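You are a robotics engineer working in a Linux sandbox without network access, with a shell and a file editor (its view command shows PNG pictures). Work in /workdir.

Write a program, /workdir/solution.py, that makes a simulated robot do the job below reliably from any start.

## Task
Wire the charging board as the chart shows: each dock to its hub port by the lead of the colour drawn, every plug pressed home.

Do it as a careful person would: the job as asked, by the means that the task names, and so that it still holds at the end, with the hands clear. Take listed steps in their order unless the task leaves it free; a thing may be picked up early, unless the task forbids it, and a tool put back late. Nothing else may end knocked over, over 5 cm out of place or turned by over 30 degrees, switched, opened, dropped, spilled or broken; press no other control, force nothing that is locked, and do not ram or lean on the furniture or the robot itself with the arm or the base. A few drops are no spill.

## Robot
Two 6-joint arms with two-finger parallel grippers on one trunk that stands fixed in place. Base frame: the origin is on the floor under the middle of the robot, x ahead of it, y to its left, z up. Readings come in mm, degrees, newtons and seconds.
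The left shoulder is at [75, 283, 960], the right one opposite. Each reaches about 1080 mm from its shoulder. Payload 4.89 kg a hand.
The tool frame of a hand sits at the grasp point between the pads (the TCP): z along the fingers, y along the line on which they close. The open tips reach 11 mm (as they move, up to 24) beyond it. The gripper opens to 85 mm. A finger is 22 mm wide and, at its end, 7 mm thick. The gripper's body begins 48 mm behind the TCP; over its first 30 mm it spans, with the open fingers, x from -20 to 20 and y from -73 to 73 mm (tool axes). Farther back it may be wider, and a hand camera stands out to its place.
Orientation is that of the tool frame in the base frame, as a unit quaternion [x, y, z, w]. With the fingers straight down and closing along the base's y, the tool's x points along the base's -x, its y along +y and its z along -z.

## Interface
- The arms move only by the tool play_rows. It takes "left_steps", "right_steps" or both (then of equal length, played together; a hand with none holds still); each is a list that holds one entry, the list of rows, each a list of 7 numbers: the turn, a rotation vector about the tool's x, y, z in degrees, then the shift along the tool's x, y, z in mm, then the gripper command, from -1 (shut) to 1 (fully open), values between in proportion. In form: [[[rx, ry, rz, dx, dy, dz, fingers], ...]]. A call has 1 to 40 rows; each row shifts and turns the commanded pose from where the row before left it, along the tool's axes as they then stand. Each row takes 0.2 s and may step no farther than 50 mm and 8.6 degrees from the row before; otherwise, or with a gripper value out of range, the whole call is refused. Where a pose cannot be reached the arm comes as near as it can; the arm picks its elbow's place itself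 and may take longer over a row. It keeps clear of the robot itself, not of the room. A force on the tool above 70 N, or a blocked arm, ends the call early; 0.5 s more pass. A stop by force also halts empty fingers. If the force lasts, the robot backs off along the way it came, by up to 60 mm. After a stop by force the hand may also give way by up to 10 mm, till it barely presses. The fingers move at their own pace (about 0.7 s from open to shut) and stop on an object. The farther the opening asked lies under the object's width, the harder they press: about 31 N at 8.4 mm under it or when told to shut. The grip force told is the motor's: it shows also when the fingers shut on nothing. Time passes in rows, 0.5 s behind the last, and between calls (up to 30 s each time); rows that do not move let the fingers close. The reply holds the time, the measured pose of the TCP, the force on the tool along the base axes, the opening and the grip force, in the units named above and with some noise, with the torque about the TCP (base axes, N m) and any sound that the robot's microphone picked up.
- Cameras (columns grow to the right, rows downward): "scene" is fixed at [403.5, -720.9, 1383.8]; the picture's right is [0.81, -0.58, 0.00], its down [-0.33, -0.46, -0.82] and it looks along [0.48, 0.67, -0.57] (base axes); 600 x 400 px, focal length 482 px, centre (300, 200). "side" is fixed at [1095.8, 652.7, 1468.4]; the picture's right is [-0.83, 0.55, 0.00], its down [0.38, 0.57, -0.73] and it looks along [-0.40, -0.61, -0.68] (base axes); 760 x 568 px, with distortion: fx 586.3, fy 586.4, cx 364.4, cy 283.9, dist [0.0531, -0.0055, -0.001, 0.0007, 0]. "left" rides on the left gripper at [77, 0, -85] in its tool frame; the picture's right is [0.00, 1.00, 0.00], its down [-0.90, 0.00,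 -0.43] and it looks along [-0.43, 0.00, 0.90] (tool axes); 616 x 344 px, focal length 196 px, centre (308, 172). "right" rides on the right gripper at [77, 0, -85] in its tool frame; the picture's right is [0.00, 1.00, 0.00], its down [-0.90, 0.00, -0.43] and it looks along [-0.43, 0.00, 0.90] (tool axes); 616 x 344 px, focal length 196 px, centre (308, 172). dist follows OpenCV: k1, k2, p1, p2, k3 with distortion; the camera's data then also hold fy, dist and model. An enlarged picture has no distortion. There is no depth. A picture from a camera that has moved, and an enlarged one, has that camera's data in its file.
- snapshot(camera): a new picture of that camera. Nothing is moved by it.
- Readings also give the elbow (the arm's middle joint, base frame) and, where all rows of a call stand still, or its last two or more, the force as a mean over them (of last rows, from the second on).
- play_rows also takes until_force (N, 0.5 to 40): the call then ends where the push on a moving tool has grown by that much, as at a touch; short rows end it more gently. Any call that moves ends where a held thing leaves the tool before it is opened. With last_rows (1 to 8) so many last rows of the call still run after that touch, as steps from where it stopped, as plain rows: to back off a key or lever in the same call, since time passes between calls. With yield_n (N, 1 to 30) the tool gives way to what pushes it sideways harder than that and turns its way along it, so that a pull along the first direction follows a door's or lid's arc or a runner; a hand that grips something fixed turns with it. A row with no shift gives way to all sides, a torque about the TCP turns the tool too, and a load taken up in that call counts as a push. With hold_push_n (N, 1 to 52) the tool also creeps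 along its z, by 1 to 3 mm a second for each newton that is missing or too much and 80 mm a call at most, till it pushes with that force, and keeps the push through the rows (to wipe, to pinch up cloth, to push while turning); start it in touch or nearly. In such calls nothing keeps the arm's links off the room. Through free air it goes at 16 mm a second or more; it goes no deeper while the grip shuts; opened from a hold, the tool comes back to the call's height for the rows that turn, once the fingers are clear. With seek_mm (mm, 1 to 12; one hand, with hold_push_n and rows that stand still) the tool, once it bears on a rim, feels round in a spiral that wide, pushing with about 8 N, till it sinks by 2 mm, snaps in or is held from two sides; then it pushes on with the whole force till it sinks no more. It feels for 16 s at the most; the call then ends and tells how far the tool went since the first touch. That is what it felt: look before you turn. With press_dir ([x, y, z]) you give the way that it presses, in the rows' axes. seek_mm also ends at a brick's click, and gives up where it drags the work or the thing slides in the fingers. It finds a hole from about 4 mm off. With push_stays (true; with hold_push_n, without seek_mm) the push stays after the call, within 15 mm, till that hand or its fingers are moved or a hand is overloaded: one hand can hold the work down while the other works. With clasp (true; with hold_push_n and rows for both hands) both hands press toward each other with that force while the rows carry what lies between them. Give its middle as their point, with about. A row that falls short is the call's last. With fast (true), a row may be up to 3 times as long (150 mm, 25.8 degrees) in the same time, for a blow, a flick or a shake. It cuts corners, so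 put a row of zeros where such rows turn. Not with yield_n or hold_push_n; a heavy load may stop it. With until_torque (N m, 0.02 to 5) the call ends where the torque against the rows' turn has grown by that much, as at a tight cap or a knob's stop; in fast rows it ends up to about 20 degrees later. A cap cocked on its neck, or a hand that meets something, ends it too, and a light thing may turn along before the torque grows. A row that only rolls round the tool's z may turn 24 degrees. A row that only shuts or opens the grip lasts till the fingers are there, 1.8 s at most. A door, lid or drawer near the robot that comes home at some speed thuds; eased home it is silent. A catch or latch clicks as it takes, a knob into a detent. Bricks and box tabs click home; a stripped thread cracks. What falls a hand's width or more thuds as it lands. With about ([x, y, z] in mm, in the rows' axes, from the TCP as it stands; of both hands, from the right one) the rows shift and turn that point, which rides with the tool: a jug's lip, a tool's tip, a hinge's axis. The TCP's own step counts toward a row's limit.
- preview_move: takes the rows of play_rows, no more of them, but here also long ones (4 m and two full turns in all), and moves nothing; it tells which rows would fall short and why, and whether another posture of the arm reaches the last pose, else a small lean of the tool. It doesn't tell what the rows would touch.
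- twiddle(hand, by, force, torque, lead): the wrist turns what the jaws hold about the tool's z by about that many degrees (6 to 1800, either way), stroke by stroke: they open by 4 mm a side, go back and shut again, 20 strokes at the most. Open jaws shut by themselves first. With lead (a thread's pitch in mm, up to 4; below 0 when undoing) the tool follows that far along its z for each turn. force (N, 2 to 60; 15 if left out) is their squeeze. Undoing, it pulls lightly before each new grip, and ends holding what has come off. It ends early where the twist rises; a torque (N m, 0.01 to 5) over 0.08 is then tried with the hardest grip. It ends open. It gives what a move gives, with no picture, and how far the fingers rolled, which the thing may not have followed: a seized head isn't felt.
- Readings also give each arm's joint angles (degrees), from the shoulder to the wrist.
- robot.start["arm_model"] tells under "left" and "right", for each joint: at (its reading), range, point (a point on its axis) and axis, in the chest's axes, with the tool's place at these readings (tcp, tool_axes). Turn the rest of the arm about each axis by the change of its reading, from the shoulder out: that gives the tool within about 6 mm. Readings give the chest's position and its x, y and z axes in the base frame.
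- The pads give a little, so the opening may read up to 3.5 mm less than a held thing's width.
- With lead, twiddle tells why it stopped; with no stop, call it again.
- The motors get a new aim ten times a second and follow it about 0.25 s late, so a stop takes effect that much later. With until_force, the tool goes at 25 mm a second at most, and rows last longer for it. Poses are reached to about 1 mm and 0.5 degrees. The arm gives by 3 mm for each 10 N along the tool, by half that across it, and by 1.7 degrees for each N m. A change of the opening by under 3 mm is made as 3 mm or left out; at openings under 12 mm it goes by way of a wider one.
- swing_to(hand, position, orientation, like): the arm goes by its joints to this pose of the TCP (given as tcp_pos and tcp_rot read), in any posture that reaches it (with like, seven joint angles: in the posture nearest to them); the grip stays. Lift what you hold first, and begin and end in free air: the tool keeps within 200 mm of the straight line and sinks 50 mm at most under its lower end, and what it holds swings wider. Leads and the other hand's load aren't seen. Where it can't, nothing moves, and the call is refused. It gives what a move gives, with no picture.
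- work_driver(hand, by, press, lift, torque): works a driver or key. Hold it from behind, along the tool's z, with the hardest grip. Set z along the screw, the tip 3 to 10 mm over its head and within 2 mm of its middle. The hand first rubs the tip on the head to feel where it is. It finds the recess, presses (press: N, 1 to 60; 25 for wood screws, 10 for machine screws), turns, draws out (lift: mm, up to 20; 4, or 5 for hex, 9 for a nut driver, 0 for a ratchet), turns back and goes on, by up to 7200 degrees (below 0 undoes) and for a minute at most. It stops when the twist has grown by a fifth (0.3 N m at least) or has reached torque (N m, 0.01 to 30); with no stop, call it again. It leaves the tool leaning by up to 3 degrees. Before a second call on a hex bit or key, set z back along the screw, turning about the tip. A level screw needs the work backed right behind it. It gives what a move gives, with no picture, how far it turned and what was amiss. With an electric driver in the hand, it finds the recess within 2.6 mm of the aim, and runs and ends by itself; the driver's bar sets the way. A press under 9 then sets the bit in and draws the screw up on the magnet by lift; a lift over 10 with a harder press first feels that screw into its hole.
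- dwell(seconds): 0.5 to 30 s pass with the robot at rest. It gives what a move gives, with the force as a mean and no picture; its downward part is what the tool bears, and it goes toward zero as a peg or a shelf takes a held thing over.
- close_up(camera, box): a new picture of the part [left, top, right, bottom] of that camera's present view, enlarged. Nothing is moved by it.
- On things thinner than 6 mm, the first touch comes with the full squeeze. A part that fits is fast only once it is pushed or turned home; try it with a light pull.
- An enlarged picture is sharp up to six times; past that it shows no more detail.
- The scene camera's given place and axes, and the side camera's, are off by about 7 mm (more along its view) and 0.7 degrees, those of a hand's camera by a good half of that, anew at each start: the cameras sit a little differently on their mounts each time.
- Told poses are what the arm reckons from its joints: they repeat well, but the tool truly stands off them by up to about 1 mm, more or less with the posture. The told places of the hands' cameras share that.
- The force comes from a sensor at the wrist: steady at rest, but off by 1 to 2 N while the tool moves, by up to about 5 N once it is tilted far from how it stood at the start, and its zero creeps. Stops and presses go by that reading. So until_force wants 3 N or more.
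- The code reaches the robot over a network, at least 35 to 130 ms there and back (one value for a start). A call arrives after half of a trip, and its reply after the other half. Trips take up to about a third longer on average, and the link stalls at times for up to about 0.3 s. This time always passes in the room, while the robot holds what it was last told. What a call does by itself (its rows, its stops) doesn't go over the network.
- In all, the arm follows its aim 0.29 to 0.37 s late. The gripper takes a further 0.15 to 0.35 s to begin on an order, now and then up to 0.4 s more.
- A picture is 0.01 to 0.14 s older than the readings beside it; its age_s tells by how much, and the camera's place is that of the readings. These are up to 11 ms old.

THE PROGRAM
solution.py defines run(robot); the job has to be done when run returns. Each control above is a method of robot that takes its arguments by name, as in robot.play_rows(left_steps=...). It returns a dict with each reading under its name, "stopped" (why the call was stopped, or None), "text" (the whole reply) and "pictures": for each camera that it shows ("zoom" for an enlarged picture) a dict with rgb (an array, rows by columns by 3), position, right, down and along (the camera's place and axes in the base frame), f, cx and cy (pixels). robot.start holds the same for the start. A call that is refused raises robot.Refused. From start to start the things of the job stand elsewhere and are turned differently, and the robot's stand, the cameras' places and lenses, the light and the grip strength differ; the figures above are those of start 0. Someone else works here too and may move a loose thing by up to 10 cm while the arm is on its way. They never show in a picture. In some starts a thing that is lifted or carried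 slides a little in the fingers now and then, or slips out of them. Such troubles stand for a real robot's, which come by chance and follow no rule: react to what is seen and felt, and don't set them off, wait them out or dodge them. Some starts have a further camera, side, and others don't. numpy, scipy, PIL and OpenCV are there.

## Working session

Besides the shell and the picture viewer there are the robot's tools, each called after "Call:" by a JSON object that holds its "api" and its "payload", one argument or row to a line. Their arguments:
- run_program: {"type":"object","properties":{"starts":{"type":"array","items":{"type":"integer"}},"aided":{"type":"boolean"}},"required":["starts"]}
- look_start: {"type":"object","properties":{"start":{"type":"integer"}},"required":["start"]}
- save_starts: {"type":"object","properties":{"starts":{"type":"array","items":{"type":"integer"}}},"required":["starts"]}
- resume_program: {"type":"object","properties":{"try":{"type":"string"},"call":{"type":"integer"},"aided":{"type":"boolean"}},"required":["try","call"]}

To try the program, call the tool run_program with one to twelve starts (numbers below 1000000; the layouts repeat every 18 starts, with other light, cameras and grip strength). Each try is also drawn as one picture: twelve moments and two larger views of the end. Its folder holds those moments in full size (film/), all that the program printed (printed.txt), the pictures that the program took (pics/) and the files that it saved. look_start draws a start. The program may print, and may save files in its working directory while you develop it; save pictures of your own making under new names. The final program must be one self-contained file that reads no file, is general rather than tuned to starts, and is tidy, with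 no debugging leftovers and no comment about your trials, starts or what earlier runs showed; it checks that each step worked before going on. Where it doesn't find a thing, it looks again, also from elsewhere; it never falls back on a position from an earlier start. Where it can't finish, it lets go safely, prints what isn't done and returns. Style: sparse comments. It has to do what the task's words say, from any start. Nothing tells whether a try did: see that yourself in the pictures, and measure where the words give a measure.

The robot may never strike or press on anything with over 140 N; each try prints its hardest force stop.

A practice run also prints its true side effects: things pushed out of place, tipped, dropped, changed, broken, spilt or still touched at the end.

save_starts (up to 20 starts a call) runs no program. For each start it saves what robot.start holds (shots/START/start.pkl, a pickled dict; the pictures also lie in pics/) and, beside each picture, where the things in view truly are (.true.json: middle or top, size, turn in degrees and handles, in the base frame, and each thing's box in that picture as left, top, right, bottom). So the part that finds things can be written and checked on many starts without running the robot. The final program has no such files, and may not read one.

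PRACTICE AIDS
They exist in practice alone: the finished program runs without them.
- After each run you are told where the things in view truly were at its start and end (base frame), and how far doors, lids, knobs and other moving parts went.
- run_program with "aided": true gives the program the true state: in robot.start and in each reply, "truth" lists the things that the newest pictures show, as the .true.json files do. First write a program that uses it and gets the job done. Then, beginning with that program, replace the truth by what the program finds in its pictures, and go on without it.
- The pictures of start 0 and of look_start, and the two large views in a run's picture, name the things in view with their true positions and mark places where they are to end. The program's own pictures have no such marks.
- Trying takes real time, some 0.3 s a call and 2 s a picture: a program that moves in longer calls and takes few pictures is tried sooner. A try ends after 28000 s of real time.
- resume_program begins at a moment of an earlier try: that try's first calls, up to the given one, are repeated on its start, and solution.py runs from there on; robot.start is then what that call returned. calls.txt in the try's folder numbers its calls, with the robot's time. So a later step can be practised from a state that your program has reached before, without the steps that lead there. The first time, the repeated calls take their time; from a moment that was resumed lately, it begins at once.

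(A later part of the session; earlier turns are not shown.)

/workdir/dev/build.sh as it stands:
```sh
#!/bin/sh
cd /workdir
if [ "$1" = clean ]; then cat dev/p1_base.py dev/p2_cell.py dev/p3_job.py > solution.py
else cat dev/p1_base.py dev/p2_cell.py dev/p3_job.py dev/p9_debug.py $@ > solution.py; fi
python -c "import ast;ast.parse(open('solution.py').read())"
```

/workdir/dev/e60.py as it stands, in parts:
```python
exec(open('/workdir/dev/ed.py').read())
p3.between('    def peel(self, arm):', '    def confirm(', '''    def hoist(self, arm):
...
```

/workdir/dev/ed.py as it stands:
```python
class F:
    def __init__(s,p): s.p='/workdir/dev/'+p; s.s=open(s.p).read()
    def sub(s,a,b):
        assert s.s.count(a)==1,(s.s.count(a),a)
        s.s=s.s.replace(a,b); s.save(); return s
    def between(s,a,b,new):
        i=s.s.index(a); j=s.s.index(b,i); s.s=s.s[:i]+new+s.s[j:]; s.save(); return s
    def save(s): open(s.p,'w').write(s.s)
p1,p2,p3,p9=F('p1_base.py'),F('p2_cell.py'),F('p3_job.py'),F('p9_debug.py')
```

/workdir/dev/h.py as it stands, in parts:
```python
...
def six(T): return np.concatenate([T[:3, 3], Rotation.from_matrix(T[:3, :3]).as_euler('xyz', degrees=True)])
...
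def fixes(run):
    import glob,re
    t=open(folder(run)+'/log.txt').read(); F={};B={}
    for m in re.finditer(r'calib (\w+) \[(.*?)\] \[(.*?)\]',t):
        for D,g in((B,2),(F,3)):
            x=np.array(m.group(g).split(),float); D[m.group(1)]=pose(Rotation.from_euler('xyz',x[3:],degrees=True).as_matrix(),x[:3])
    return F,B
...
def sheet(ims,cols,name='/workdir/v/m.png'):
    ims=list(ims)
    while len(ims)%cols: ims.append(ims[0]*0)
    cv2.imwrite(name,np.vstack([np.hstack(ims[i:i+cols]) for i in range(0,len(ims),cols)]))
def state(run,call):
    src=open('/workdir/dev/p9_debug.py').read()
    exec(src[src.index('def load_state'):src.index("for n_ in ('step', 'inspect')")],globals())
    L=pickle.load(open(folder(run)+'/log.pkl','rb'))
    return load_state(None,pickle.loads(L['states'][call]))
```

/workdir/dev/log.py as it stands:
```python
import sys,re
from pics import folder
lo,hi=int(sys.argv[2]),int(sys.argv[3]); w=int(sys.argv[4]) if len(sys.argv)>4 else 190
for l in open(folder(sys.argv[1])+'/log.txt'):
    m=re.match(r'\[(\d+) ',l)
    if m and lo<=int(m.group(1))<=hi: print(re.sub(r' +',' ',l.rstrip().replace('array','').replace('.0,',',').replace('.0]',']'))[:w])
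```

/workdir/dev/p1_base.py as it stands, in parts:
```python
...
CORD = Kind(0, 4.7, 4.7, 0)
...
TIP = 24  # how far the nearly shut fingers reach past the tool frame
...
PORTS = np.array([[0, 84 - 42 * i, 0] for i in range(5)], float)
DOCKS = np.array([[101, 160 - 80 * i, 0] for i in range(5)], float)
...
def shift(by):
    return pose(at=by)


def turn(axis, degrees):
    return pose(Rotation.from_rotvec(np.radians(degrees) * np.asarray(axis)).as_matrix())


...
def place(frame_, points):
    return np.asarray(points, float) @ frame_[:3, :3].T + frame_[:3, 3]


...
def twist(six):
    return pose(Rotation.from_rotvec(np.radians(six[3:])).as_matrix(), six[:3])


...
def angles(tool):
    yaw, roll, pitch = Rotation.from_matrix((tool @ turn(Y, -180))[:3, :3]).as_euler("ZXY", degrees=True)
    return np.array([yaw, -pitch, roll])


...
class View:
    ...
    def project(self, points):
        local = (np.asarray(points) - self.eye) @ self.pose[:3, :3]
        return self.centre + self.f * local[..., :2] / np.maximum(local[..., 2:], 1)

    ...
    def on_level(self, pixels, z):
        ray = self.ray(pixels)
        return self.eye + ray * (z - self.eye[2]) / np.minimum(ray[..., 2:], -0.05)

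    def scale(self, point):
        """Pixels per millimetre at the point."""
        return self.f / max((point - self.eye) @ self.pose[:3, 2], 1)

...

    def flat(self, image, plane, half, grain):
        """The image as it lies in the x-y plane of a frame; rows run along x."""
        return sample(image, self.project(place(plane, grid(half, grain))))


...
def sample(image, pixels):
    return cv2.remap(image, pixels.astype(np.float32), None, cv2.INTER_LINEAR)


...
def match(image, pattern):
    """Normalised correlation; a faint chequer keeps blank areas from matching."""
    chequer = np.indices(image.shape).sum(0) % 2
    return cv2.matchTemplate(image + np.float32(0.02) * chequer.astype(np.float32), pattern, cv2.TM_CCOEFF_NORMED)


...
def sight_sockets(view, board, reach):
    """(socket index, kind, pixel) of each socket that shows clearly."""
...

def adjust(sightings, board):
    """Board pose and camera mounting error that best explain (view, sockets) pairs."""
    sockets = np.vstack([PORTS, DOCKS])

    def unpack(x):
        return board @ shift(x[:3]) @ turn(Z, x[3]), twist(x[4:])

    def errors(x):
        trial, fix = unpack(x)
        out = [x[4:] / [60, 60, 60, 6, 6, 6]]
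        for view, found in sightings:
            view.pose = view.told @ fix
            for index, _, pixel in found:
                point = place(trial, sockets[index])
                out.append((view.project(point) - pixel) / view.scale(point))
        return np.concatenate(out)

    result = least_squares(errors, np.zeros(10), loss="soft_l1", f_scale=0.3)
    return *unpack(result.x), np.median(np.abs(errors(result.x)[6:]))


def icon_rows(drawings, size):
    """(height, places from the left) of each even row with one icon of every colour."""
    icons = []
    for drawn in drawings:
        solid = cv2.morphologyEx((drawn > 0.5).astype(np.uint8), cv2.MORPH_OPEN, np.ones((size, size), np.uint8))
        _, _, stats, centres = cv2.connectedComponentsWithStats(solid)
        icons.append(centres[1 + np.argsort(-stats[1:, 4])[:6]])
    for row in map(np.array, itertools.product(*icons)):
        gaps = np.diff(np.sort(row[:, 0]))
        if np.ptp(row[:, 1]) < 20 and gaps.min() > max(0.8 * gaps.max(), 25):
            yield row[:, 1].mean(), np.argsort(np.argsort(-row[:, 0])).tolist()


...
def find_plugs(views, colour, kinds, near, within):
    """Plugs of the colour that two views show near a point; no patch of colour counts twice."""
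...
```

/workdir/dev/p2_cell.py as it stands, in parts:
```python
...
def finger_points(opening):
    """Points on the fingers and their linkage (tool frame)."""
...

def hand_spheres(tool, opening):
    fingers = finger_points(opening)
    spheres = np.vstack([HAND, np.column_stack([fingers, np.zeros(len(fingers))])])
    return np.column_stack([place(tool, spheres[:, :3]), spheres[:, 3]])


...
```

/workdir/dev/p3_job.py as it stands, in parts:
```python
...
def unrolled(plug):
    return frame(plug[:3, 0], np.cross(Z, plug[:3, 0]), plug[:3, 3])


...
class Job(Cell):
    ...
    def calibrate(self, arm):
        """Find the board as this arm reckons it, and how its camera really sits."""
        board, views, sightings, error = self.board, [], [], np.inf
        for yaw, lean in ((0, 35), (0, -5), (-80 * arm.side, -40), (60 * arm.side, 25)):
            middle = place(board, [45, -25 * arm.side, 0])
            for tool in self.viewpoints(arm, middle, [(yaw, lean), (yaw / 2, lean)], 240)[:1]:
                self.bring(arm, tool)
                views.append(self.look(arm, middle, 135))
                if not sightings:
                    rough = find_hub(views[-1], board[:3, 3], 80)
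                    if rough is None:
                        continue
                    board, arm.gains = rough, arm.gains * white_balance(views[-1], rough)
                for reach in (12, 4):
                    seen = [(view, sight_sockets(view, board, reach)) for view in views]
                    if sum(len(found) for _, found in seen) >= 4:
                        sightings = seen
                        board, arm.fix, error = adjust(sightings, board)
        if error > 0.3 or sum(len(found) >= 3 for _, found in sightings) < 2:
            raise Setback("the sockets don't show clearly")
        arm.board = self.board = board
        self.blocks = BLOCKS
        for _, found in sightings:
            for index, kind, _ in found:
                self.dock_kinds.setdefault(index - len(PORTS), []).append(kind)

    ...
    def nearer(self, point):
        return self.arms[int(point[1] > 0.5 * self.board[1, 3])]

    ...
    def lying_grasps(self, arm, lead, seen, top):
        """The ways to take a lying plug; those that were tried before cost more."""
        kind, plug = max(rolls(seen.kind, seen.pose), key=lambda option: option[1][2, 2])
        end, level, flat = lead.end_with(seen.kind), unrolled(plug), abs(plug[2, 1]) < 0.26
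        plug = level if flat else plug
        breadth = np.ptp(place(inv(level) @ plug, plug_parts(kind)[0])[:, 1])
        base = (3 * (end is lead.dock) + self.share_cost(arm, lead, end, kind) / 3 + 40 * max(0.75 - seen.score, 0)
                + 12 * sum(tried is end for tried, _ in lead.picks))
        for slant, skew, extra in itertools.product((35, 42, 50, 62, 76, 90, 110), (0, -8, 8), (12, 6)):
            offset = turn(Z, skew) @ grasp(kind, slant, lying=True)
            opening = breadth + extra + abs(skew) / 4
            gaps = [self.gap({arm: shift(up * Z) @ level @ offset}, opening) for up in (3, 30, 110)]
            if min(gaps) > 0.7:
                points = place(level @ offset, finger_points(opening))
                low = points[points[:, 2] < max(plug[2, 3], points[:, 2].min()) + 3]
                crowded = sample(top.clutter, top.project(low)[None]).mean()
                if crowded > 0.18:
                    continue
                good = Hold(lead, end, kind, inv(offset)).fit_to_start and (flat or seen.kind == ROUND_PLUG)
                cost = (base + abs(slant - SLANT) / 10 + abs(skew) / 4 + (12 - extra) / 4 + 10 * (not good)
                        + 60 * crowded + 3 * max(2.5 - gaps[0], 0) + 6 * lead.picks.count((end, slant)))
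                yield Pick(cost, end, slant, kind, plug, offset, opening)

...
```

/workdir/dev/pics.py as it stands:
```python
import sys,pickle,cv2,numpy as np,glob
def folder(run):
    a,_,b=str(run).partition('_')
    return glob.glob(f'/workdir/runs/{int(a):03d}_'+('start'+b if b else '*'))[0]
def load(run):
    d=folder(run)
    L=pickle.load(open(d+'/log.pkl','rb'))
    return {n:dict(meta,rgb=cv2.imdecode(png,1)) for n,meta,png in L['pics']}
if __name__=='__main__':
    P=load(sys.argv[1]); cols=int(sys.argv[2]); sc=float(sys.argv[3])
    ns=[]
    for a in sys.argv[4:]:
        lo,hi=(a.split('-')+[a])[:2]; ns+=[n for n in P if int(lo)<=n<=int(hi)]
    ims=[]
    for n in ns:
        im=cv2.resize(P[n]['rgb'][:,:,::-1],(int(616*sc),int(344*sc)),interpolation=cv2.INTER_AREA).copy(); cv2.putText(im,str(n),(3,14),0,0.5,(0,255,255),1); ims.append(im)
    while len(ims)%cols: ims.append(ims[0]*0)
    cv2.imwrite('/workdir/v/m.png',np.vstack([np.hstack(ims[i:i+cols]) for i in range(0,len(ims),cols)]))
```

```bash
cd /workdir && cat > dev/t63.py <<'EOF'
exec(open('/workdir/dev/h.py').read())
import glob,re
def adjust2(sightings, board, W):
    sockets = np.vstack([PORTS, DOCKS])
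    play = np.array([60] * 3 + [6] * 3 + ([W[0]] * 3 + [W[1]] * 3) * len(sightings))
    def unpack(x):
        return board @ shift(x[:3]) @ turn(Z, x[3]), twist(x[4:10])
    def errors(x):
        trial, fix = unpack(x)
        out = [x[4:] / play]
        for (view, found), wobble in zip(sightings, x[10:].reshape(-1, 6)):
            view.pose = view.told @ fix @ twist(wobble)
            for index, _, pixel in found:
                point = place(trial, sockets[index])
                out.append((view.project(point) - pixel) / view.scale(point))
        return np.concatenate(out)
    result = least_squares(errors, np.zeros(4+len(play)), loss="soft_l1", f_scale=0.3)
    return *unpack(result.x), np.median(np.abs(errors(result.x)[len(play):])), np.abs(result.x[10:].reshape(-1,2,3)).max((0,2))
R={}
for d in sorted(glob.glob('/workdir/runs/03[6789]_start*')):
    run=d.split('/')[-1]; key=run[1:3]+'_'+run[9:]
    if int(run[9:]) in R: continue
    t=open(d+'/log.txt').read()
    ms=list(re.finditer(r'\[(\d+) \d+s\] calib (\w+) \[(.*?)\] \[(.*?)\]',t))
    if len(ms)<2: continue
    P=load(key); F,B=fixes(key); R[int(run[9:])]=out=[]
    for m in ms:
        n=int(m.group(1)); name=m.group(2)
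        try: views=[View(P[k],F[name]) for k in (n-6,n-4,n-2,n)]
        except KeyError: continue
        seen=[(v,sight_sockets(v,B[name],4)) for v in views]
        row=[]
        b,f,e=adjust(seen,B[name]); row.append([*six(b)[[0,1,2,5]],e,0,0])
        for W in ((6,1),(6,0.5),(12,1)):
            b,f,e,w=adjust2(seen,B[name],W); row.append([*six(b)[[0,1,2,5]],e,*w])
        out.append(row)
        if abs(row[0][3])>0.25 or row[0][4]>0.15: print(key,name,np.array(row[0]),np.array(row[1]))
A=np.array([r for v in R.values() for r in v]); print(A.shape)
print('yaw rms',np.sqrt((A[:,:,3]**2).mean(0)),'max',np.abs(A[:,:,3]).max(0),'z sd',A[:,:,2].std(0),'err',np.median(A[:,:,4],0),A[:,:,4].max(0),'wob',A[:,:,5:].max(0))
D=np.array([np.array(v[0])-np.array(v[1]) for v in R.values() if len(v)==2]); print('arm diff rms',np.sqrt((D[:,:,:4]**2).mean(0)))
EOF
timeout 550 python dev/t63.py
```

```text
38_247 right [663.92  39.53 784.38   0.25   0.1    0.     0.  ] [663.69  39.59 784.9   -0.18   0.02   0.41   0.11]
38_248 right [614.57  89.21 784.21   0.42   0.24   0.     0.  ] [614.06  90.85 784.28  -0.28   0.02   0.81   0.46]
38_266 left [614.74  89.99 783.65   0.25   0.1    0.     0.  ] [614.57  90.   783.56   0.1    0.02   0.39   0.04]
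38_278 right [664.24  39.57 784.43  -0.32   0.09   0.     0.  ] [663.99  39.64 784.78  -0.29   0.02   0.35   0.09]
38_284 left [615.31  89.56 783.31  -0.18   0.18   0.     0.  ] [615.26  89.45 784.28   0.12   0.02   0.47   0.1 ]
(26, 4, 7)
yaw rms [0.16 0.17 0.15 0.18] max [0.42 0.29 0.28 0.32] z sd [0.68 0.72 0.7  0.78] err [0.09 0.02 0.03 0.02] [0.24 0.02 0.04 0.02] wob [[0.   0.  ]
 [0.81 0.46]
 [0.94 0.39]
 [0.85 0.46]]
arm diff rms [[1.12 0.87 1.11 0.18]
 [1.13 0.97 1.24 0.32]
 [1.12 0.97 1.19 0.27]
 [1.17 0.97 1.4  0.33]]
```

```bash
cd /workdir && sed -i 's/for W in ((6,1),(6,0.5),(12,1))/for W in ((3,0.3),(1.5,0.3),(1.5,1),(3,1))/' dev/t63.py && cat >> dev/t63.py <<'EOF'
P=load('38_248'); F,B=fixes('38_248')
for ns in ((2,4,6,8),(20,22,24,26),(28,30,32,34)):
    views=[View(P[k],F['right']) for k in ns]; seen=[(v,sight_sockets(v,B['right'],4)) for v in views]
    for W in ((3,0.3),(1.5,0.3),(1.5,1),(3,1),(6,1)):
        b,f,e,w=adjust2(seen,B['right'],W); print(ns,W,six(b)[[0,1,2,5]],six(f),round(e,2),w)
EOF
timeout 550 python dev/t63.py
```

```text
38_247 right [663.92  39.53 784.38   0.25   0.1    0.     0.  ] [663.95  39.7  784.59  -0.07   0.04   0.3    0.04]
38_248 right [614.57  89.21 784.21   0.42   0.24   0.     0.  ] [614.4   90.51 783.9   -0.22   0.06   1.01   0.3 ]
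38_266 left [614.74  89.99 783.65   0.25   0.1    0.     0.  ] [614.68  90.01 783.56   0.08   0.02   0.34   0.02]
38_278 right [664.24  39.57 784.43  -0.32   0.09   0.     0.  ] [664.18  39.61 784.53  -0.26   0.03   0.29   0.03]
38_284 left [615.31  89.56 783.31  -0.18   0.18   0.     0.  ] [615.39  89.4  783.77   0.07   0.03   0.55   0.05]
(26, 5, 7)
yaw rms [0.16 0.12 0.12 0.13 0.15] max [0.42 0.26 0.26 0.24 0.25] z sd [0.68 0.69 0.69 0.74 0.72] err [0.09 0.03 0.03 0.02 0.02] [0.24 0.06 0.06 0.03 0.03] wob [[0.   0.  ]
 [1.01 0.3 ]
 [0.88 0.33]
 [0.53 0.45]
 [0.72 0.45]]
arm diff rms [[1.12 0.87 1.11 0.18]
 [1.11 0.97 1.14 0.21]
 [1.11 0.97 1.14 0.21]
 [1.12 0.96 1.25 0.25]
 [1.12 0.97 1.23 0.28]]
(2, 4, 6, 8) (3, 0.3) [614.25  90.65 783.55  -0.14] [ 0.09 -1.62  0.78  0.65 -0.15  0.34] 0.06 [0.8  0.34]
(2, 4, 6, 8) (1.5, 0.3) [614.23  90.73 783.63  -0.13] [ 0.14 -1.54  0.78  0.68 -0.15  0.32] 0.05 [0.63 0.41]
(2, 4, 6, 8) (1.5, 1) [613.6   91.1  784.15  -0.04] [ 0.37 -1.47  0.29  0.7  -0.12  0.27] 0.02 [0.34 0.54]
(2, 4, 6, 8) (3, 1) [613.77  91.04 784.08  -0.13] [ 0.41 -1.48  0.33  0.68 -0.16  0.33] 0.02 [0.53 0.5 ]
(2, 4, 6, 8) (6, 1) [613.9   90.98 784.1   -0.21] [ 0.45 -1.43  0.31  0.68 -0.2   0.39] 0.03 [0.64 0.49]
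(20, 22, 24, 26) (3, 0.3) [614.11  90.68 783.59  -0.14] [ 0.03 -1.74  0.65  0.67 -0.16  0.34] 0.06 [0.93 0.28]
(20, 22, 24, 26) (1.5, 0.3) [614.1   90.71 783.63  -0.13] [ 0.03 -1.66  0.69  0.68 -0.15  0.33] 0.06 [0.79 0.31]
(20, 22, 24, 26) (1.5, 1) [613.43  91.03 784.03  -0.04] [ 0.17 -1.65  0.21  0.72 -0.11  0.27] 0.03 [0.44 0.43]
(20, 22, 24, 26) (3, 1) [613.61  91.06 784.01  -0.12] [ 0.3  -1.64  0.25  0.7  -0.16  0.33] 0.02 [0.64 0.43]
(20, 22, 24, 26) (6, 1) [613.75  91.04 784.04  -0.21] [ 0.38 -1.58  0.24  0.7  -0.2   0.39] 0.03 [0.74 0.44]
(28, 30, 32, 34) (3, 0.3) [614.4   90.51 783.9   -0.22] [ 0.01 -1.18  0.55  0.67 -0.2   0.38] 0.06 [1.01 0.3 ]
(28, 30, 32, 34) (1.5, 0.3) [614.41  90.51 784.04  -0.21] [-0.01 -1.02  0.52  0.7  -0.19  0.37] 0.06 [0.88 0.33]
(28, 30, 32, 34) (1.5, 1) [613.81  90.75 784.63  -0.13] [ 0.05 -0.84 -0.07  0.73 -0.15  0.31] 0.03 [0.53 0.45]
(28, 30, 32, 34) (3, 1) [613.95  90.83 784.37  -0.2 ] [ 0.2  -1.02  0.12  0.71 -0.19  0.36] 0.03 [0.72 0.45]
(28, 30, 32, 34) (6, 1) [614.06  90.85 784.28  -0.28] [ 0.3  -1.05  0.19  0.7  -0.22  0.42] 0.02 [0.81 0.46]
```

```bash
cd /workdir && cat > dev/e61.py <<'EOF'
exec(open('/workdir/dev/ed.py').read())
p1.between('def adjust(sightings, board):', 'def icon_rows(', '''def adjust(sightings, board):
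    """Board pose and camera mounting error that best explain (view, sockets) pairs; each view may wobble a little."""
    sockets = np.vstack([PORTS, DOCKS])
    play = np.repeat([60, 6] + [1.5, 0.5] * len(sightings), 3)

    def unpack(x):
        return board @ shift(x[:3]) @ turn(Z, x[3]), twist(x[4:10])

    def errors(x):
        trial, fix = unpack(x)
        out = [x[4:] / play]
        for (view, found), wobble in zip(sightings, x[10:].reshape(-1, 6)):
            view.pose = view.told @ fix @ twist(wobble)
            for index, _, pixel in found:
                point = place(trial, sockets[index])
                out.append((view.project(point) - pixel) / view.scale(point))
        return np.concatenate(out)

    result = least_squares(errors, np.zeros(4 + len(play)), loss="soft_l1", f_scale=0.3)
    return *unpack(result.x), np.median(np.abs(errors(result.x)[len(play):]))


''')
p3.sub("if error > 0.3 or", "if error > 0.25 or")
p1.sub('''    def flat(self, image, plane, half, grain):''', '''    def relief(self, scale):
        """How high the leads stand at each pixel: a cord, or a plug where the colour is thicker."""
        disc = cv2.getStructuringElement(cv2.MORPH_ELLIPSE, (2 * round(3.5 * scale) + 1,) * 2)
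        return np.maximum(CORD.thick * self.clutter, 10 * cv2.morphologyEx(self.clutter, cv2.MORPH_OPEN, disc))

    def flat(self, image, plane, half, grain):''')
p2.sub('''def hand_spheres(tool, opening):''', '''def finger_tips(opening):
    """Points that fill the ends of the fingers (tool frame)."""
    across = opening / 2 + np.array([1, 4, 7])
    return np.array(list(itertools.product(range(-11, 12, 2), [*across, *-across], range(TIP - 16, TIP + 1, 2))), float)


def hand_spheres(tool, opening):''')
p3.sub('''                points = place(level @ offset, finger_points(opening))
                low = points[points[:, 2] < max(plug[2, 3], points[:, 2].min()) + 3]
                crowded = sample(top.clutter, top.project(low)[None]).mean()
                if crowded > 0.18:
                    continue
''', '''                tips = place(level @ offset, finger_tips(opening))
                heights = tips[:, 2] - tips[:, 2].min()
                struck = sample(relief, top.project(tips)[None])[0] > heights + 1
                crowded = struck[heights < 9].mean()
                if crowded > 0.15:
                    continue
''')
p3.sub('''        breadth = np.ptp(''', '''        relief = top.relief(top.scale(plug[:3, 3]))
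        breadth = np.ptp(''')
p3.sub("+ 60 * crowded +", "+ 120 * crowded +")
EOF
python dev/e61.py && grep -n "relief\|RELIEF" dev/p*.py | head -20; grep -l "met something\|have closed to" runs/03[678]*/log.txt; grep -n "met something\|have closed to\|missed" runs/038*/log.txt | cut -c1-150
```

```text
dev/p1_base.py:25:RELIEF = 9
dev/p1_base.py:162:    def relief(self, scale):
dev/p1_base.py:315:    """Corner points of the convex parts: body, strain relief, start of the cord."""
dev/p1_base.py:326:    return np.vstack(body), cone((0, 3.35), (RELIEF, 2.35)), cone((RELIEF - 1, 2.35), (RELIEF + 4, 2.35))
dev/p3_job.py:330:        relief = top.relief(top.scale(plug[:3, 3]))
dev/p3_job.py:341:                struck = sample(relief, top.project(tips)[None])[0] > heights + 1
dev/p9_debug.py:43:    return place(plug, [(kind.metal - RELIEF) / 2, 0, 0])
runs/038_start242/log.txt
runs/038_start260/log.txt
runs/038_start263/log.txt
runs/038_start278/log.txt
runs/038_start284/log.txt
runs/038_start242/log.txt:47:[79 168s] !! setback the fingers have met something
runs/038_start242/log.txt:48:the fingers have met something
runs/038_start245/log.txt:147:[235 534s] !! setback the fingers have missed the purple cord
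runs/038_start245/log.txt:148:the fingers have missed the purple cord
runs/038_start260/log.txt:47:[79 171s] !! setback the fingers have met something
runs/038_start260/log.txt:48:the fingers have met something
runs/038_start263/log.txt:154:[223 528s] !! setback the fingers have met something
runs/038_start263/log.txt:155:the fingers have met something
runs/038_start263/log.txt:162:[234 543s] !! setback the fingers have met something
runs/038_start263/log.txt:163:the fingers have met something
runs/038_start263/log.txt:168:[244 556s] !! setback the fingers have missed the green cord
runs/038_start263/log.txt:169:the fingers have missed the green cord
runs/038_start263/log.txt:176:[255 571s] !! setback the fingers have met something
runs/038_start263/log.txt:177:the fingers have met something
runs/038_start263/log.txt:188:[272 592s] !! setback the fingers have missed the green cord
runs/038_start263/log.txt:189:the fingers have missed the green cord
runs/038_start263/log.txt:200:[289 617s] !! setback the fingers have met something
runs/038_start263/log.txt:201:the fingers have met something
runs/038_start263/log.txt:211:[306 643s] !! setback the fingers have met something
runs/038_start263/log.txt:212:the fingers have met something
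runs/038_start278/log.txt:47:[79 167s] !! setback the fingers have met something
runs/038_start278/log.txt:48:the fingers have met something
runs/038_start284/log.txt:356:[478 1018s] !! setback the fingers have closed to 0.0 mm, not on the red plug
runs/038_start284/log.txt:357:the fingers have closed to 0.0 mm, not on the red plug
```

```bash
cd /workdir && sed -i 's/def relief(self, scale)/def heights(self, scale)/' dev/p1_base.py && python - <<'EOF'
exec(open('/workdir/dev/ed.py').read())
p3.sub("relief = top.relief(top.scale(plug[:3, 3]))", "heights = top.heights(top.scale(plug[:3, 3]))")
p3.sub('''                heights = tips[:, 2] - tips[:, 2].min()
                struck = sample(relief, top.project(tips)[None])[0] > heights + 1
                crowded = struck[heights < 9].mean()
''','''                up = tips[:, 2] - tips[:, 2].min()
                crowded = (sample(heights, top.project(tips)[None])[0] > up + 1)[up < 9].mean()
''')
EOF
cat > dev/t64.py <<'EOF'
exec(open('/workdir/dev/h.py').read())
import re
ims=[]
for run in sys.argv[1:]:
    t=open(folder(run)+'/log.txt').read().split('\n'); P=load(run); F,B=fixes(run)
    L=pickle.load(open(folder(run)+'/log.pkl','rb'))
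    for i,l in enumerate(t):
        m=re.match(r'\[(\d+) \d+s\] find_plugs',l)
        if not m or i+1>=len(t) or '  pick ' not in t[i+1]: continue
        n=int(m.group(1)); call=max(k for k in L['states'] if k<=n)
        colour=[x for x in t[:i] if '== pick_up' in x][-1].split()[-1]
        bad=any('met something' in x for x in t[i+1:i+8])
        job=state(run,call); lead=next(x for x in job.leads if x.colour==colour)
        ks=sorted(k for k in P if k<=n)[-2:]
        spot=View(P[ks[0]]); c=spot.on_level(spot.size/2,745); arm=job.nearer(c)
        views=[View(P[k],arm.fix,arm.gains) for k in ks]
        plugs=find_plugs(views,colour,[e.kind for e in lead.ends],c,90)
        picks=sorted([p for s in plugs for p in job.lying_grasps(arm,lead,s,views[0])],key=lambda p:p.cost)
        p=picks[0] if picks else None
        print(run,n,colour,'BAD' if bad else '',t[i+1].split('pick')[1][:45],'->',p and ('hub' if p.end is lead.hub else 'dock',round(p.cost,1),p.slant,round(p.opening,1),angles(unrolled(p.plug)@p.offset).round()),len(picks))
        if bad:
            im=(views[0].rgb**0.7*255).astype(np.uint8).copy()
            if p:
                tips=place(unrolled(p.plug)@p.offset,finger_tips(p.opening)); up=tips[:,2]-tips[:,2].min()
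                for q in views[0].project(tips[up<9]): cv2.circle(im,tuple(int(x) for x in q),0,(255,255,0),-1)
            ims.append(cv2.resize(im[:,:,::-1],(616,344)))
sheet(ims,3)
EOF
timeout 560 python dev/t64.py 38_242 38_263 38_260 38_245
```

```text
38_242 27 blue   hub cost 0.0 slant 35 open 28.9 width 17 rol -> ('hub', np.float64(0.0), 35, np.float64(28.9), array([-103.,  -55.,   -0.])) 84
38_242 73 orange BAD  hub cost 24.8 slant 35 open 30.9 width 17 ro -> ('hub', np.float64(32.0), 35, np.float64(24.9), array([121., -53.,  -0.])) 53
38_242 84 orange   dock cost 35.6 slant 35 open 16.9 width 11 r -> ('hub', np.float64(32.7), 35, np.float64(24.9), array([120., -54.,  -0.])) 53
38_242 134 green   hub cost 17.5 slant 35 open 28.9 width 17 ro -> ('hub', np.float64(17.5), 35, np.float64(28.9), array([ 74., -53.,   0.])) 42
38_242 179 red   hub cost 31.3 slant 35 open 28.9 width 17 ro -> ('hub', np.float64(31.3), 35, np.float64(28.9), array([-90., -55.,   0.])) 84
38_242 224 purple   hub cost 36.8 slant 35 open 28.9 width 17 ro -> ('hub', np.float64(36.8), 35, np.float64(28.9), array([137., -56.,   0.])) 84
38_263 27 blue   hub cost 0.0 slant 35 open 28.9 width 17 rol -> ('hub', np.float64(0.0), 35, np.float64(28.9), array([-106.,  -55.,    0.])) 84
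38_263 73 orange   dock cost 34.3 slant 35 open 22.9 width 11 r -> ('dock', np.float64(34.3), 35, np.float64(22.9), array([ 93., -54.,   0.])) 8
38_263 119 red   dock cost 17.1 slant 35 open 24.9 width 13 r -> ('dock', np.float64(17.1), 35, np.float64(24.9), array([-71., -55.,   0.])) 84
38_263 166 purple   hub cost 36.8 slant 35 open 28.9 width 17 ro -> ('hub', np.float64(36.8), 35, np.float64(28.9), array([113., -55.,   0.])) 84
38_263 217 green BAD  dock cost 67.5 slant 35 open 16.9 width 11 r -> ('dock', np.float64(84.2), 110, np.float64(16.9), array([76., 21.,  0.])) 5
38_263 228 green BAD  hub cost 77.1 slant 50 open 22.9 width 17 ro -> ('dock', np.float64(84.8), 110, np.float64(16.9), array([76., 21.,  0.])) 4
38_263 249 green BAD  dock cost 90.6 slant 110 open 22.9 width 11  -> ('dock', np.float64(85.6), 110, np.float64(16.9), array([84., 22.,  0.])) 5
38_263 260 green   hub cost 111.9 slant 110 open 23.3 width 17  -> ('hub', np.float64(105.3), 110, np.float64(25.3), array([29., 17., -0.])) 2
38_263 283 green BAD  dock cost 115.1 slant 110 open 16.9 width 11 -> None 0
38_263 300 green BAD  hub cost 122.0 slant 110 open 22.9 width 17  -> None 0
38_263 324 green   dock cost 92.7 slant 42 open 21.9 width 10 r -> ('dock', np.float64(56.0), 35, np.float64(21.9), array([-72., -54.,   0.])) 42
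38_260 27 blue   hub cost 0.0 slant 35 open 28.9 width 17 rol -> ('hub', np.float64(0.0), 35, np.float64(28.9), array([-103.,  -55.,    0.])) 84
38_260 73 orange BAD  hub cost 25.3 slant 35 open 30.9 width 17 ro -> ('hub', np.float64(33.6), 35, np.float64(24.9), array([120., -55.,  -0.])) 52
38_260 84 orange   dock cost 35.4 slant 35 open 16.9 width 11 r -> ('hub', np.float64(33.6), 35, np.float64(24.9), array([120., -54.,  -0.])) 53
38_260 131 green   hub cost 17.4 slant 35 open 28.9 width 17 ro -> ('hub', np.float64(17.4), 35, np.float64(28.9), array([ 74., -54.,  -0.])) 42
38_260 175 red   hub cost 30.9 slant 35 open 28.9 width 17 ro -> ('hub', np.float64(30.9), 35, np.float64(28.9), array([-90., -55.,   0.])) 84
38_245 27 blue   hub cost 0.0 slant 35 open 28.9 width 17 rol -> ('hub', np.float64(0.0), 35, np.float64(28.9), array([-106.,  -55.,    0.])) 84
38_245 73 orange   dock cost 35.2 slant 35 open 22.9 width 11 r -> ('dock', np.float64(35.2), 35, np.float64(22.9), array([ 93., -54.,   0.])) 8
38_245 120 green   dock cost 12.3 slant 35 open 22.9 width 11 r -> ('dock', np.float64(12.3), 35, np.float64(22.9), array([ 83., -54.,   0.])) 84
38_245 164 red   hub cost 32.3 slant 35 open 28.9 width 17 ro -> ('hub', np.float64(32.3), 35, np.float64(28.9), array([-71., -56.,   0.])) 84
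38_245 246 purple   hub cost 39.5 slant 42 open 30.9 width 17 ro -> None 0
```

View /workdir/v/m.png

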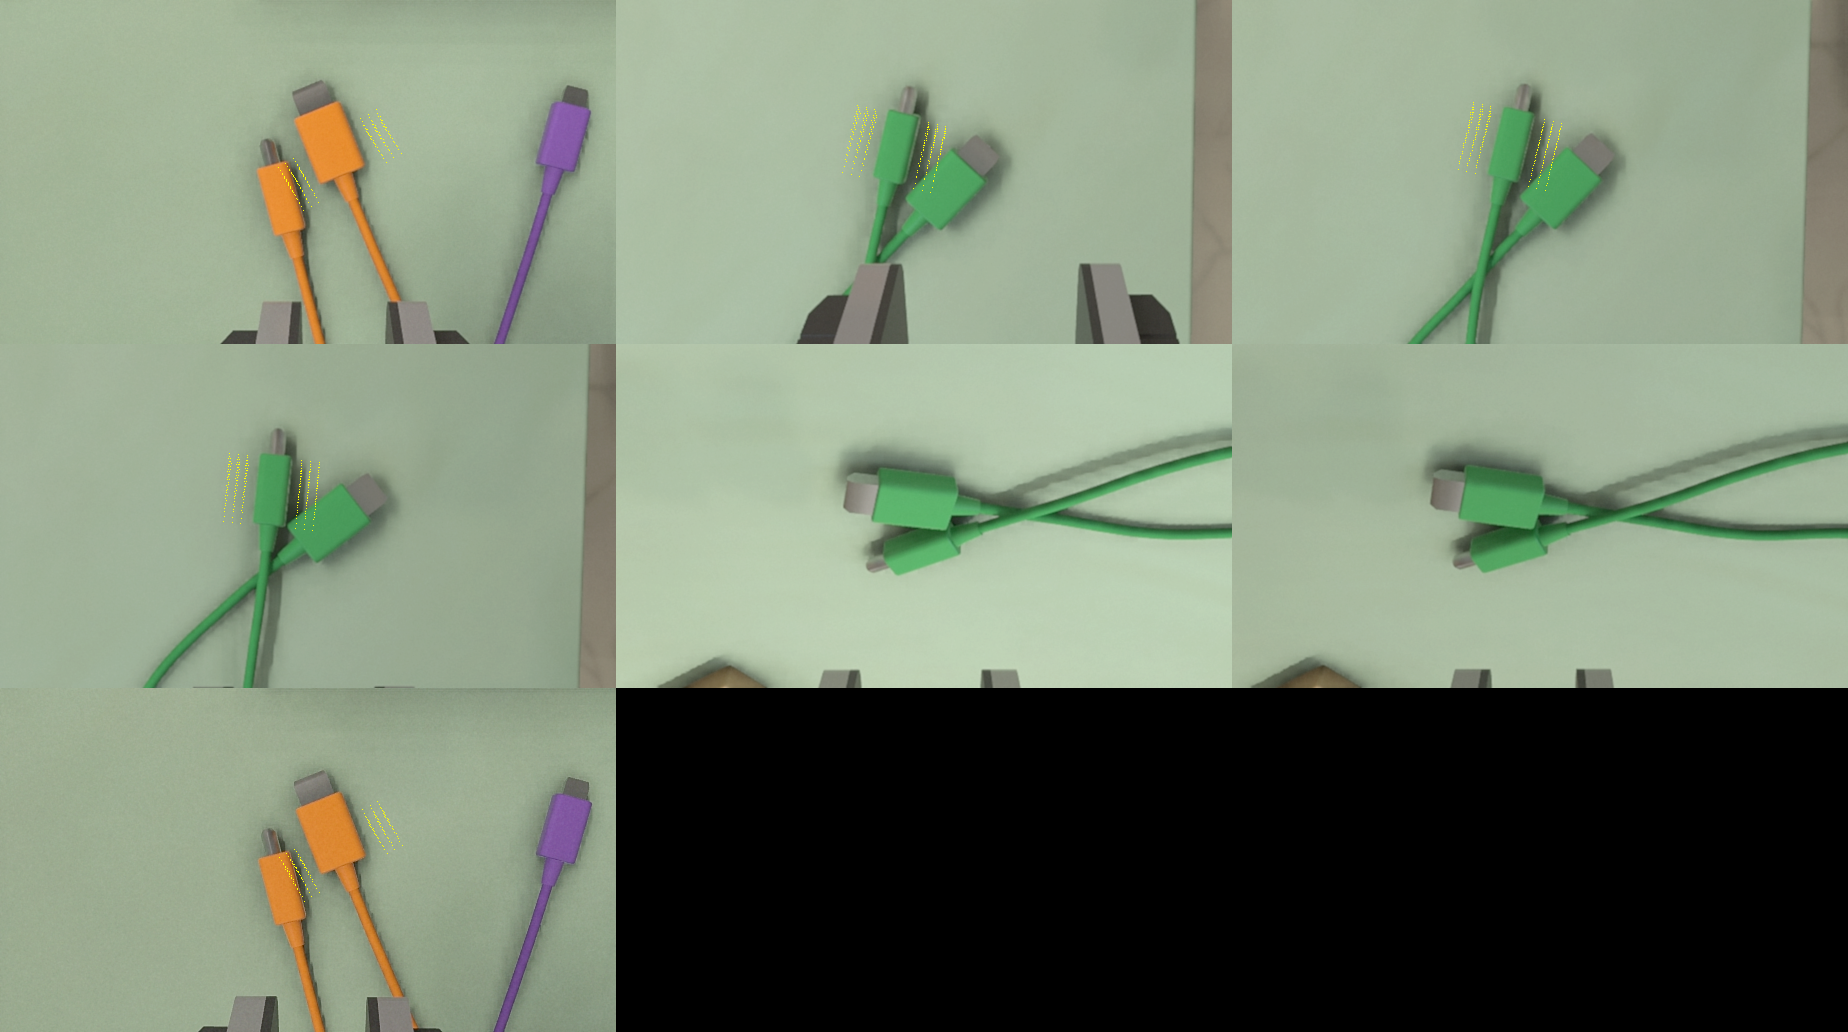

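```bash
cd /workdir && python - <<'EOF'
exec(open('/workdir/dev/ed.py').read())
p3.sub("+ 120 * crowded +", "+ 300 * crowded +")
p3.sub("if crowded > 0.15:", "if crowded > 0.1:")
EOF
timeout 560 python dev/t64.py 38_242 38_263 38_245 38_284 | cut -c1-190; dev/build.sh
```

```text
38_242 27 blue   hub cost 0.0 slant 35 open 28.9 width 17 rol -> ('hub', np.float64(0.0), 35, np.float64(28.9), array([-103.,  -55.,   -0.])) 84
38_242 73 orange BAD  hub cost 24.8 slant 35 open 30.9 width 17 ro -> ('dock', np.float64(34.1), 35, np.float64(22.9), array([105., -54.,   0.])) 37
38_242 84 orange   dock cost 35.6 slant 35 open 16.9 width 11 r -> ('dock', np.float64(34.1), 35, np.float64(22.9), array([105., -55.,   0.])) 37
38_242 134 green   hub cost 17.5 slant 35 open 28.9 width 17 ro -> ('hub', np.float64(17.5), 35, np.float64(28.9), array([ 74., -53.,   0.])) 42
38_242 179 red   hub cost 31.3 slant 35 open 28.9 width 17 ro -> ('hub', np.float64(31.3), 35, np.float64(28.9), array([-90., -55.,   0.])) 84
38_242 224 purple   hub cost 36.8 slant 35 open 28.9 width 17 ro -> ('hub', np.float64(36.8), 35, np.float64(28.9), array([137., -56.,   0.])) 84
38_263 27 blue   hub cost 0.0 slant 35 open 28.9 width 17 rol -> ('hub', np.float64(0.0), 35, np.float64(28.9), array([-106.,  -55.,    0.])) 84
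38_263 73 orange   dock cost 34.3 slant 35 open 22.9 width 11 r -> ('dock', np.float64(34.3), 35, np.float64(22.9), array([ 93., -54.,   0.])) 8
38_263 119 red   dock cost 17.1 slant 35 open 24.9 width 13 r -> ('dock', np.float64(17.1), 35, np.float64(24.9), array([-71., -55.,   0.])) 84
38_263 166 purple   hub cost 36.8 slant 35 open 28.9 width 17 ro -> ('hub', np.float64(36.8), 35, np.float64(28.9), array([113., -55.,   0.])) 84
38_263 217 green BAD  dock cost 67.5 slant 35 open 16.9 width 11 r -> ('dock', np.float64(97.6), 110, np.float64(16.9), array([76., 21.,  0.])) 2
38_263 228 green BAD  hub cost 77.1 slant 50 open 22.9 width 17 ro -> ('dock', np.float64(98.7), 110, np.float64(16.9), array([76., 21.,  0.])) 2
38_263 249 green BAD  dock cost 90.6 slant 110 open 22.9 width 11  -> ('dock', np.float64(101.4), 110, np.float64(16.9), array([84., 22.,  0.])) 2
38_263 260 green   hub cost 111.9 slant 110 open 23.3 width 17  -> None 0
38_263 283 green BAD  dock cost 115.1 slant 110 open 16.9 width 11 -> None 0
38_263 300 green BAD  hub cost 122.0 slant 110 open 22.9 width 17  -> None 0
38_263 324 green   dock cost 92.7 slant 42 open 21.9 width 10 r -> ('dock', np.float64(56.0), 35, np.float64(21.9), array([-72., -54.,   0.])) 42
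38_245 27 blue   hub cost 0.0 slant 35 open 28.9 width 17 rol -> ('hub', np.float64(0.0), 35, np.float64(28.9), array([-106.,  -55.,    0.])) 84
38_245 73 orange   dock cost 35.2 slant 35 open 22.9 width 11 r -> ('dock', np.float64(35.2), 35, np.float64(22.9), array([ 93., -54.,   0.])) 8
38_245 120 green   dock cost 12.3 slant 35 open 22.9 width 11 r -> ('dock', np.float64(12.3), 35, np.float64(22.9), array([ 83., -54.,   0.])) 84
38_245 164 red   hub cost 32.3 slant 35 open 28.9 width 17 ro -> ('hub', np.float64(32.3), 35, np.float64(28.9), array([-71., -56.,   0.])) 84
38_245 246 purple   hub cost 39.5 slant 42 open 30.9 width 17 ro -> None 0
38_284 27 blue   dock cost 3.0 slant 35 open 24.9 width 13 ro -> ('dock', np.float64(3.0), 35, np.float64(24.9), array([-69., -55.,   0.])) 84
38_284 73 orange   hub cost 12.7 slant 35 open 28.9 width 17 ro -> ('hub', np.float64(12.7), 35, np.float64(28.9), array([123., -55.,   0.])) 84
38_284 119 green   dock cost 16.6 slant 42 open 18.9 width 11 r -> ('dock', np.float64(12.9), 35, np.float64(16.9), array([107., -51.,  -0.])) 83
38_284 163 red   hub cost 31.1 slant 35 open 28.9 width 17 ro -> ('hub', np.float64(31.1), 35, np.float64(28.9), array([-119.,  -55.,   -0.])) 84
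38_284 208 purple   dock cost 56.4 slant 50 open 26.9 width 13 r -> ('dock', np.float64(54.1), 42, np.float64(26.9), array([-145.,  -13.,    5.])) 31
38_284 265 red   dock cost 101.3 slant 35 open 23.5 width 8 r -> ('dock', np.float64(101.3), 35, np.float64(23.5), array([ -6., -35.,  -0.])) 42
38_284 329 red   hub cost 160.0 slant 42 open 27.0 width 9 ro -> ('hub', np.float64(147.3), 35, np.float64(27.0), array([-156.,  -56.,    0.])) 42
38_284 379 red   dock cost 62.6 slant 42 open 24.9 width 13 r -> ('dock', np.float64(49.9), 35, np.float64(24.9), array([-143.,  -55.,    0.])) 42
38_284 438 red   hub cost 180.3 slant 50 open 21.2 width 9 ro -> ('hub', np.float64(149.5), 42, np.float64(21.2), array([-51., -48.,   0.])) 42
```

```bash
cd /workdir && cat dev/resume.py; python - <<'EOF'
import pickle
for r in ('038_start263','038_start260'):
    print(r, sorted(pickle.load(open(f'/workdir/runs/{r}/log.pkl','rb'))['states']))
EOF
python dev/log.py 38_263 232 275 170
```

```text
"""python dev/resume.py RUN CALL [extra.py] : build solution.py that goes on from the saved state"""
import sys,pickle,glob,base64,subprocess
from pics import folder
run,call=sys.argv[1],int(sys.argv[2])
L=pickle.load(open(folder(run)+'/log.pkl','rb'))
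code=f'''
import base64
STATE = pickle.loads(base64.b64decode({base64.b64encode(L["states"][call])!r}))
def _run(robot):
    robot.n = {call}
    job = load_state(robot, STATE)
    try:
        for arm in job.arms:
            if arm.hold: job.wire(arm.hold.lead)
        job.wire_all()
    except (Setback, robot.Refused) as trouble:
        print(trouble)
    job.finish()
'''
open('/workdir/dev/_resume.py','w').write(code)
subprocess.run(['/workdir/dev/build.sh','dev/_resume.py',*sys.argv[3:]])
038_start263 [22, 36, 47, 57, 68, 82, 93, 103, 114, 128, 139, 149, 161, 175, 186, 203, 212, 223, 234, 244, 255, 262, 272, 289, 306, 319, 331, 342, 352, 361]
038_start260 [22, 36, 47, 57, 68, 79, 93, 104, 115, 126, 140, 151, 161, 170, 184, 195, 205, 214, 236, 256, 276, 296, 316, 336, 356, 376, 396, 416, 436, 456, 476]
[232 540s] push 4 True nudge [-0.14 -0.63 -0. ] tool [654.8 238.3 771.1] err [1.08 0.6 0. ] F [-0.2, -0.9, 2.8]
[233 542s] push 5 True nudge 0 tool [654.8 238.3 771.1] err [1.08 0.6 0. ] F [-0.7, -1, 2.9]
[234 543s] !! setback the fingers have met something
[234 543s] == pick_up green
[236 545s] == pinch_cord green
[238 546s] pinch [687.38 273.47 742.47] tool [687.38 273.47 764.12] [48. -0. 0.]
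[241 552s] push 4 True nudge [-0.71 -0.54 -0. ] tool [687.6 273.5 767.6] err [0.93 0.58 0. ] F [-0.4, -0.5, 1.9]
[244 556s] !! setback the fingers have missed the green cord
[244 556s] == pick_up green
[249 561s] find_plugs [(17, ([641.79, 218.55, 748.56]), -53, ([0.41, 0.02]), 0.72, 0.5), (11, ([660.67, 206.99, 744.95]), -6, ([-0.04, 0.03]), 0.75, 1.0)] []
[249 561s] pick dock cost 90.6 slant 110 open 22.9 width 11 roll 0.00 tool [84.46 22.23 0. ]
[251 566s] fit 1 green 11 moved [-0.06 0.03 -0. -0.03 -0.02 -0.55] score 0.83 cov 0.94
[253 568s] push 4 True nudge [-1. -0.47 0. ] tool [660.6 199.8 771.6] err [1.63 0.08 0. ] F [-0.2, -0.5, 1.6]
[254 570s] push 5 True nudge 0 tool [660.3 200.2 771.3] err [1.33 0.48 0. ] F [0.1, -0.7, 1.4]
[255 571s] !! setback the fingers have met something
[255 571s] == pick_up green
[260 576s] find_plugs [(17, ([641. , 218.86, 753.08]), -52, ([0.05, 0.53]), 0.55, 0.8)] []
[260 576s] pick hub cost 111.9 slant 110 open 23.3 width 17 roll 0.53 tool [36.73 17.4 -0. ]
[262 578s] fit 1 green 17 moved [ 0.35 -0.07 -0.01 0.01 0.03 0.55] score 0.32 cov 0.94
[262 578s] !! setback the green plug is not where it was
[262 578s] == pick_up green
[264 581s] == pinch_cord green
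[266 582s] pinch [671.6 283.3 742.47] tool [671.6 283.3 764.12] [72. -0. 0.]
[269 588s] push 4 True nudge [-0.87 -0.89 -0. ] tool [671.9 282.7 764.7] err [1.17 0.29 0. ] F [-0.4, -0.3, 0.9]
[272 592s] !! setback the fingers have missed the green cord
[272 592s] survey [('green', ([649.02, 217.04, 744.12]), {'purple'})]
[272 592s] == pick_up green
```

```bash
cd /workdir && python dev/pics.py 38_263 3 1.0 236-238 264-266 && python dev/resume.py 38_263 262
```

```text
(no output)
```

View /workdir/v/m.png

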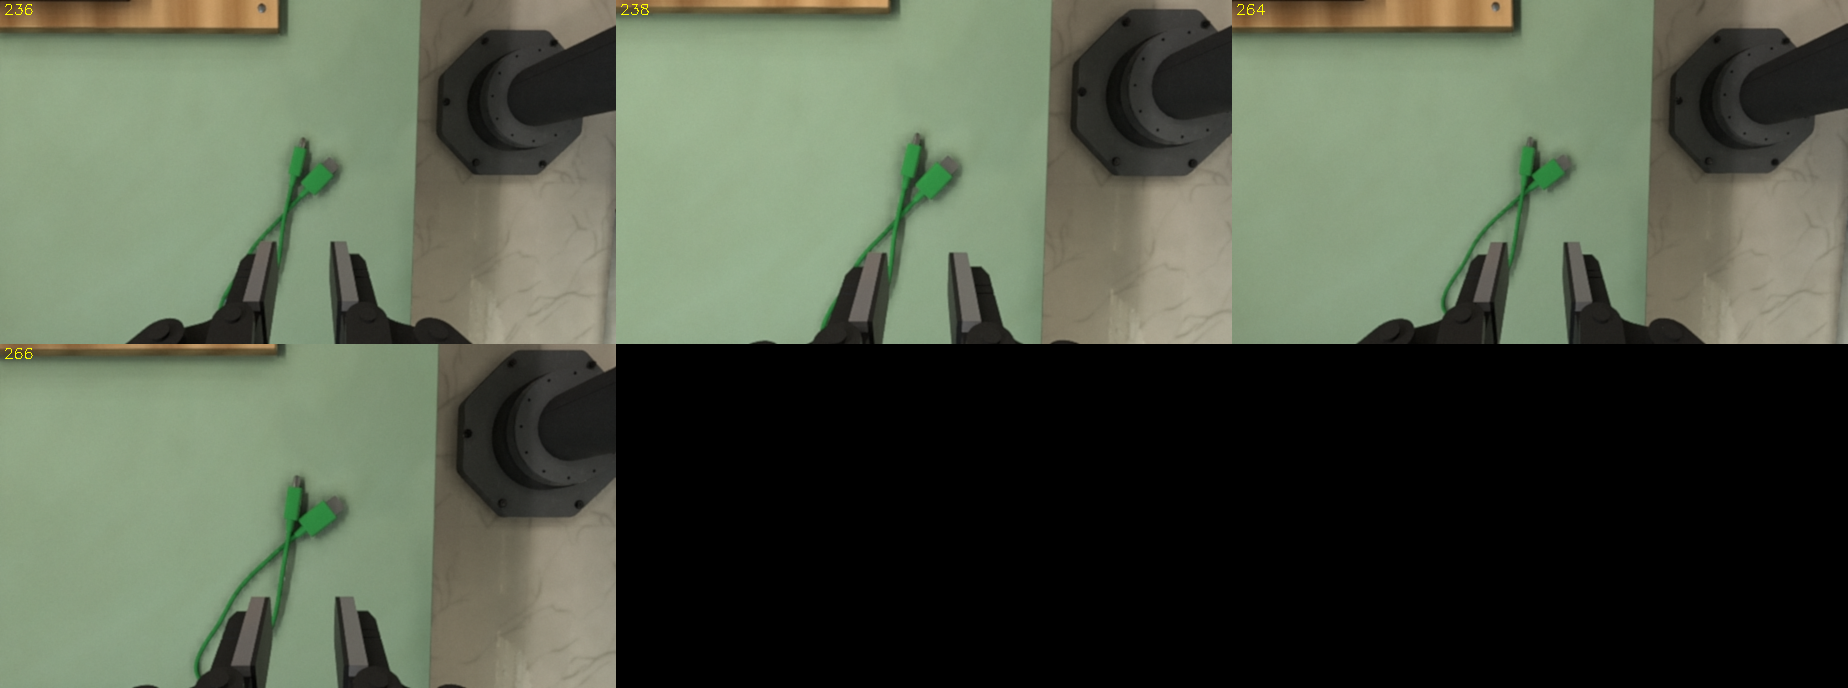

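Call:
{"api": "resume_program", "payload": {
  "try": "038_start263",
  "call": 262
}}

```text
start 263: the program ran to its end; ended at 746 s after 73 calls; force stops 0; side effects: none; picture: runs/041_start263/film.png
truly, at the start (base frame, mm): red lead middle [647.0, -482.0, 742.0]; red plug middle [596.0, -399.0, 744.0], turned 19.0 degrees; red plug middle [636.0, -385.0, 744.0], turned 19.0 degrees; green lead middle [657.0, 276.0, 743.0]; green plug middle [620.0, 186.0, 744.0], turned 170.0 degrees; green plug middle [661.0, 177.0, 745.0], turned 172.0 degrees; blue lead middle [779.0, -461.0, 742.0]; blue plug middle [784.0, -364.0, 744.0], turned -16.0 degrees; blue plug middle [825.0, -376.0, 744.0], turned -16.0 degrees; orange lead middle [953.0, 151.0, 742.0]; orange plug middle [935.0, 55.0, 744.0], turned -178.0 degrees; orange plug middle [977.0, 56.0, 745.0], turned -178.0 degrees; purple lead middle [711.0, 302.0, 743.0]; purple plug middle [728.0, 210.0, 744.0], turned -157.0 degrees; purple plug middle [767.0, 220.0, 744.0], turned -156.0 degrees
truly, at the end (base frame, mm): red lead middle [783.0, -31.0, 819.0]; red plug middle [713.0, -68.0, 796.0], turned -90.0 degrees; red plug middle [815.0, 50.0, 796.0], turned 90.0 degrees; green lead middle [774.0, -61.0, 851.0]; green plug middle [713.0, -26.0, 796.0], turned 90.0 degrees; green plug middle [815.0, -29.0, 796.0], turned 180.0 degrees; blue lead middle [798.0, -193.0, 835.0]; blue plug middle [714.0, -194.0, 796.0], turned 90.0 degrees; blue plug middle [815.0, -110.0, 796.0], turned -90.0 degrees; orange lead middle [785.0, -123.0, 840.0]; orange plug middle [714.0, -110.0, 796.0], turned -91.0 degrees; orange plug middle [815.0, -190.0, 796.0], turned 90.0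 degrees; purple lead middle [801.0, -176.0, 839.0]; purple plug middle [714.0, -152.0, 796.0], turned 90.0 degrees; purple plug middle [815.0, -270.0, 796.0], turned -90.0 degrees
[266 583s] == pinch_cord  green
[272 591s] == lay_down left green
all leads are home
[335 746s] END pics 21 cpu 5
```

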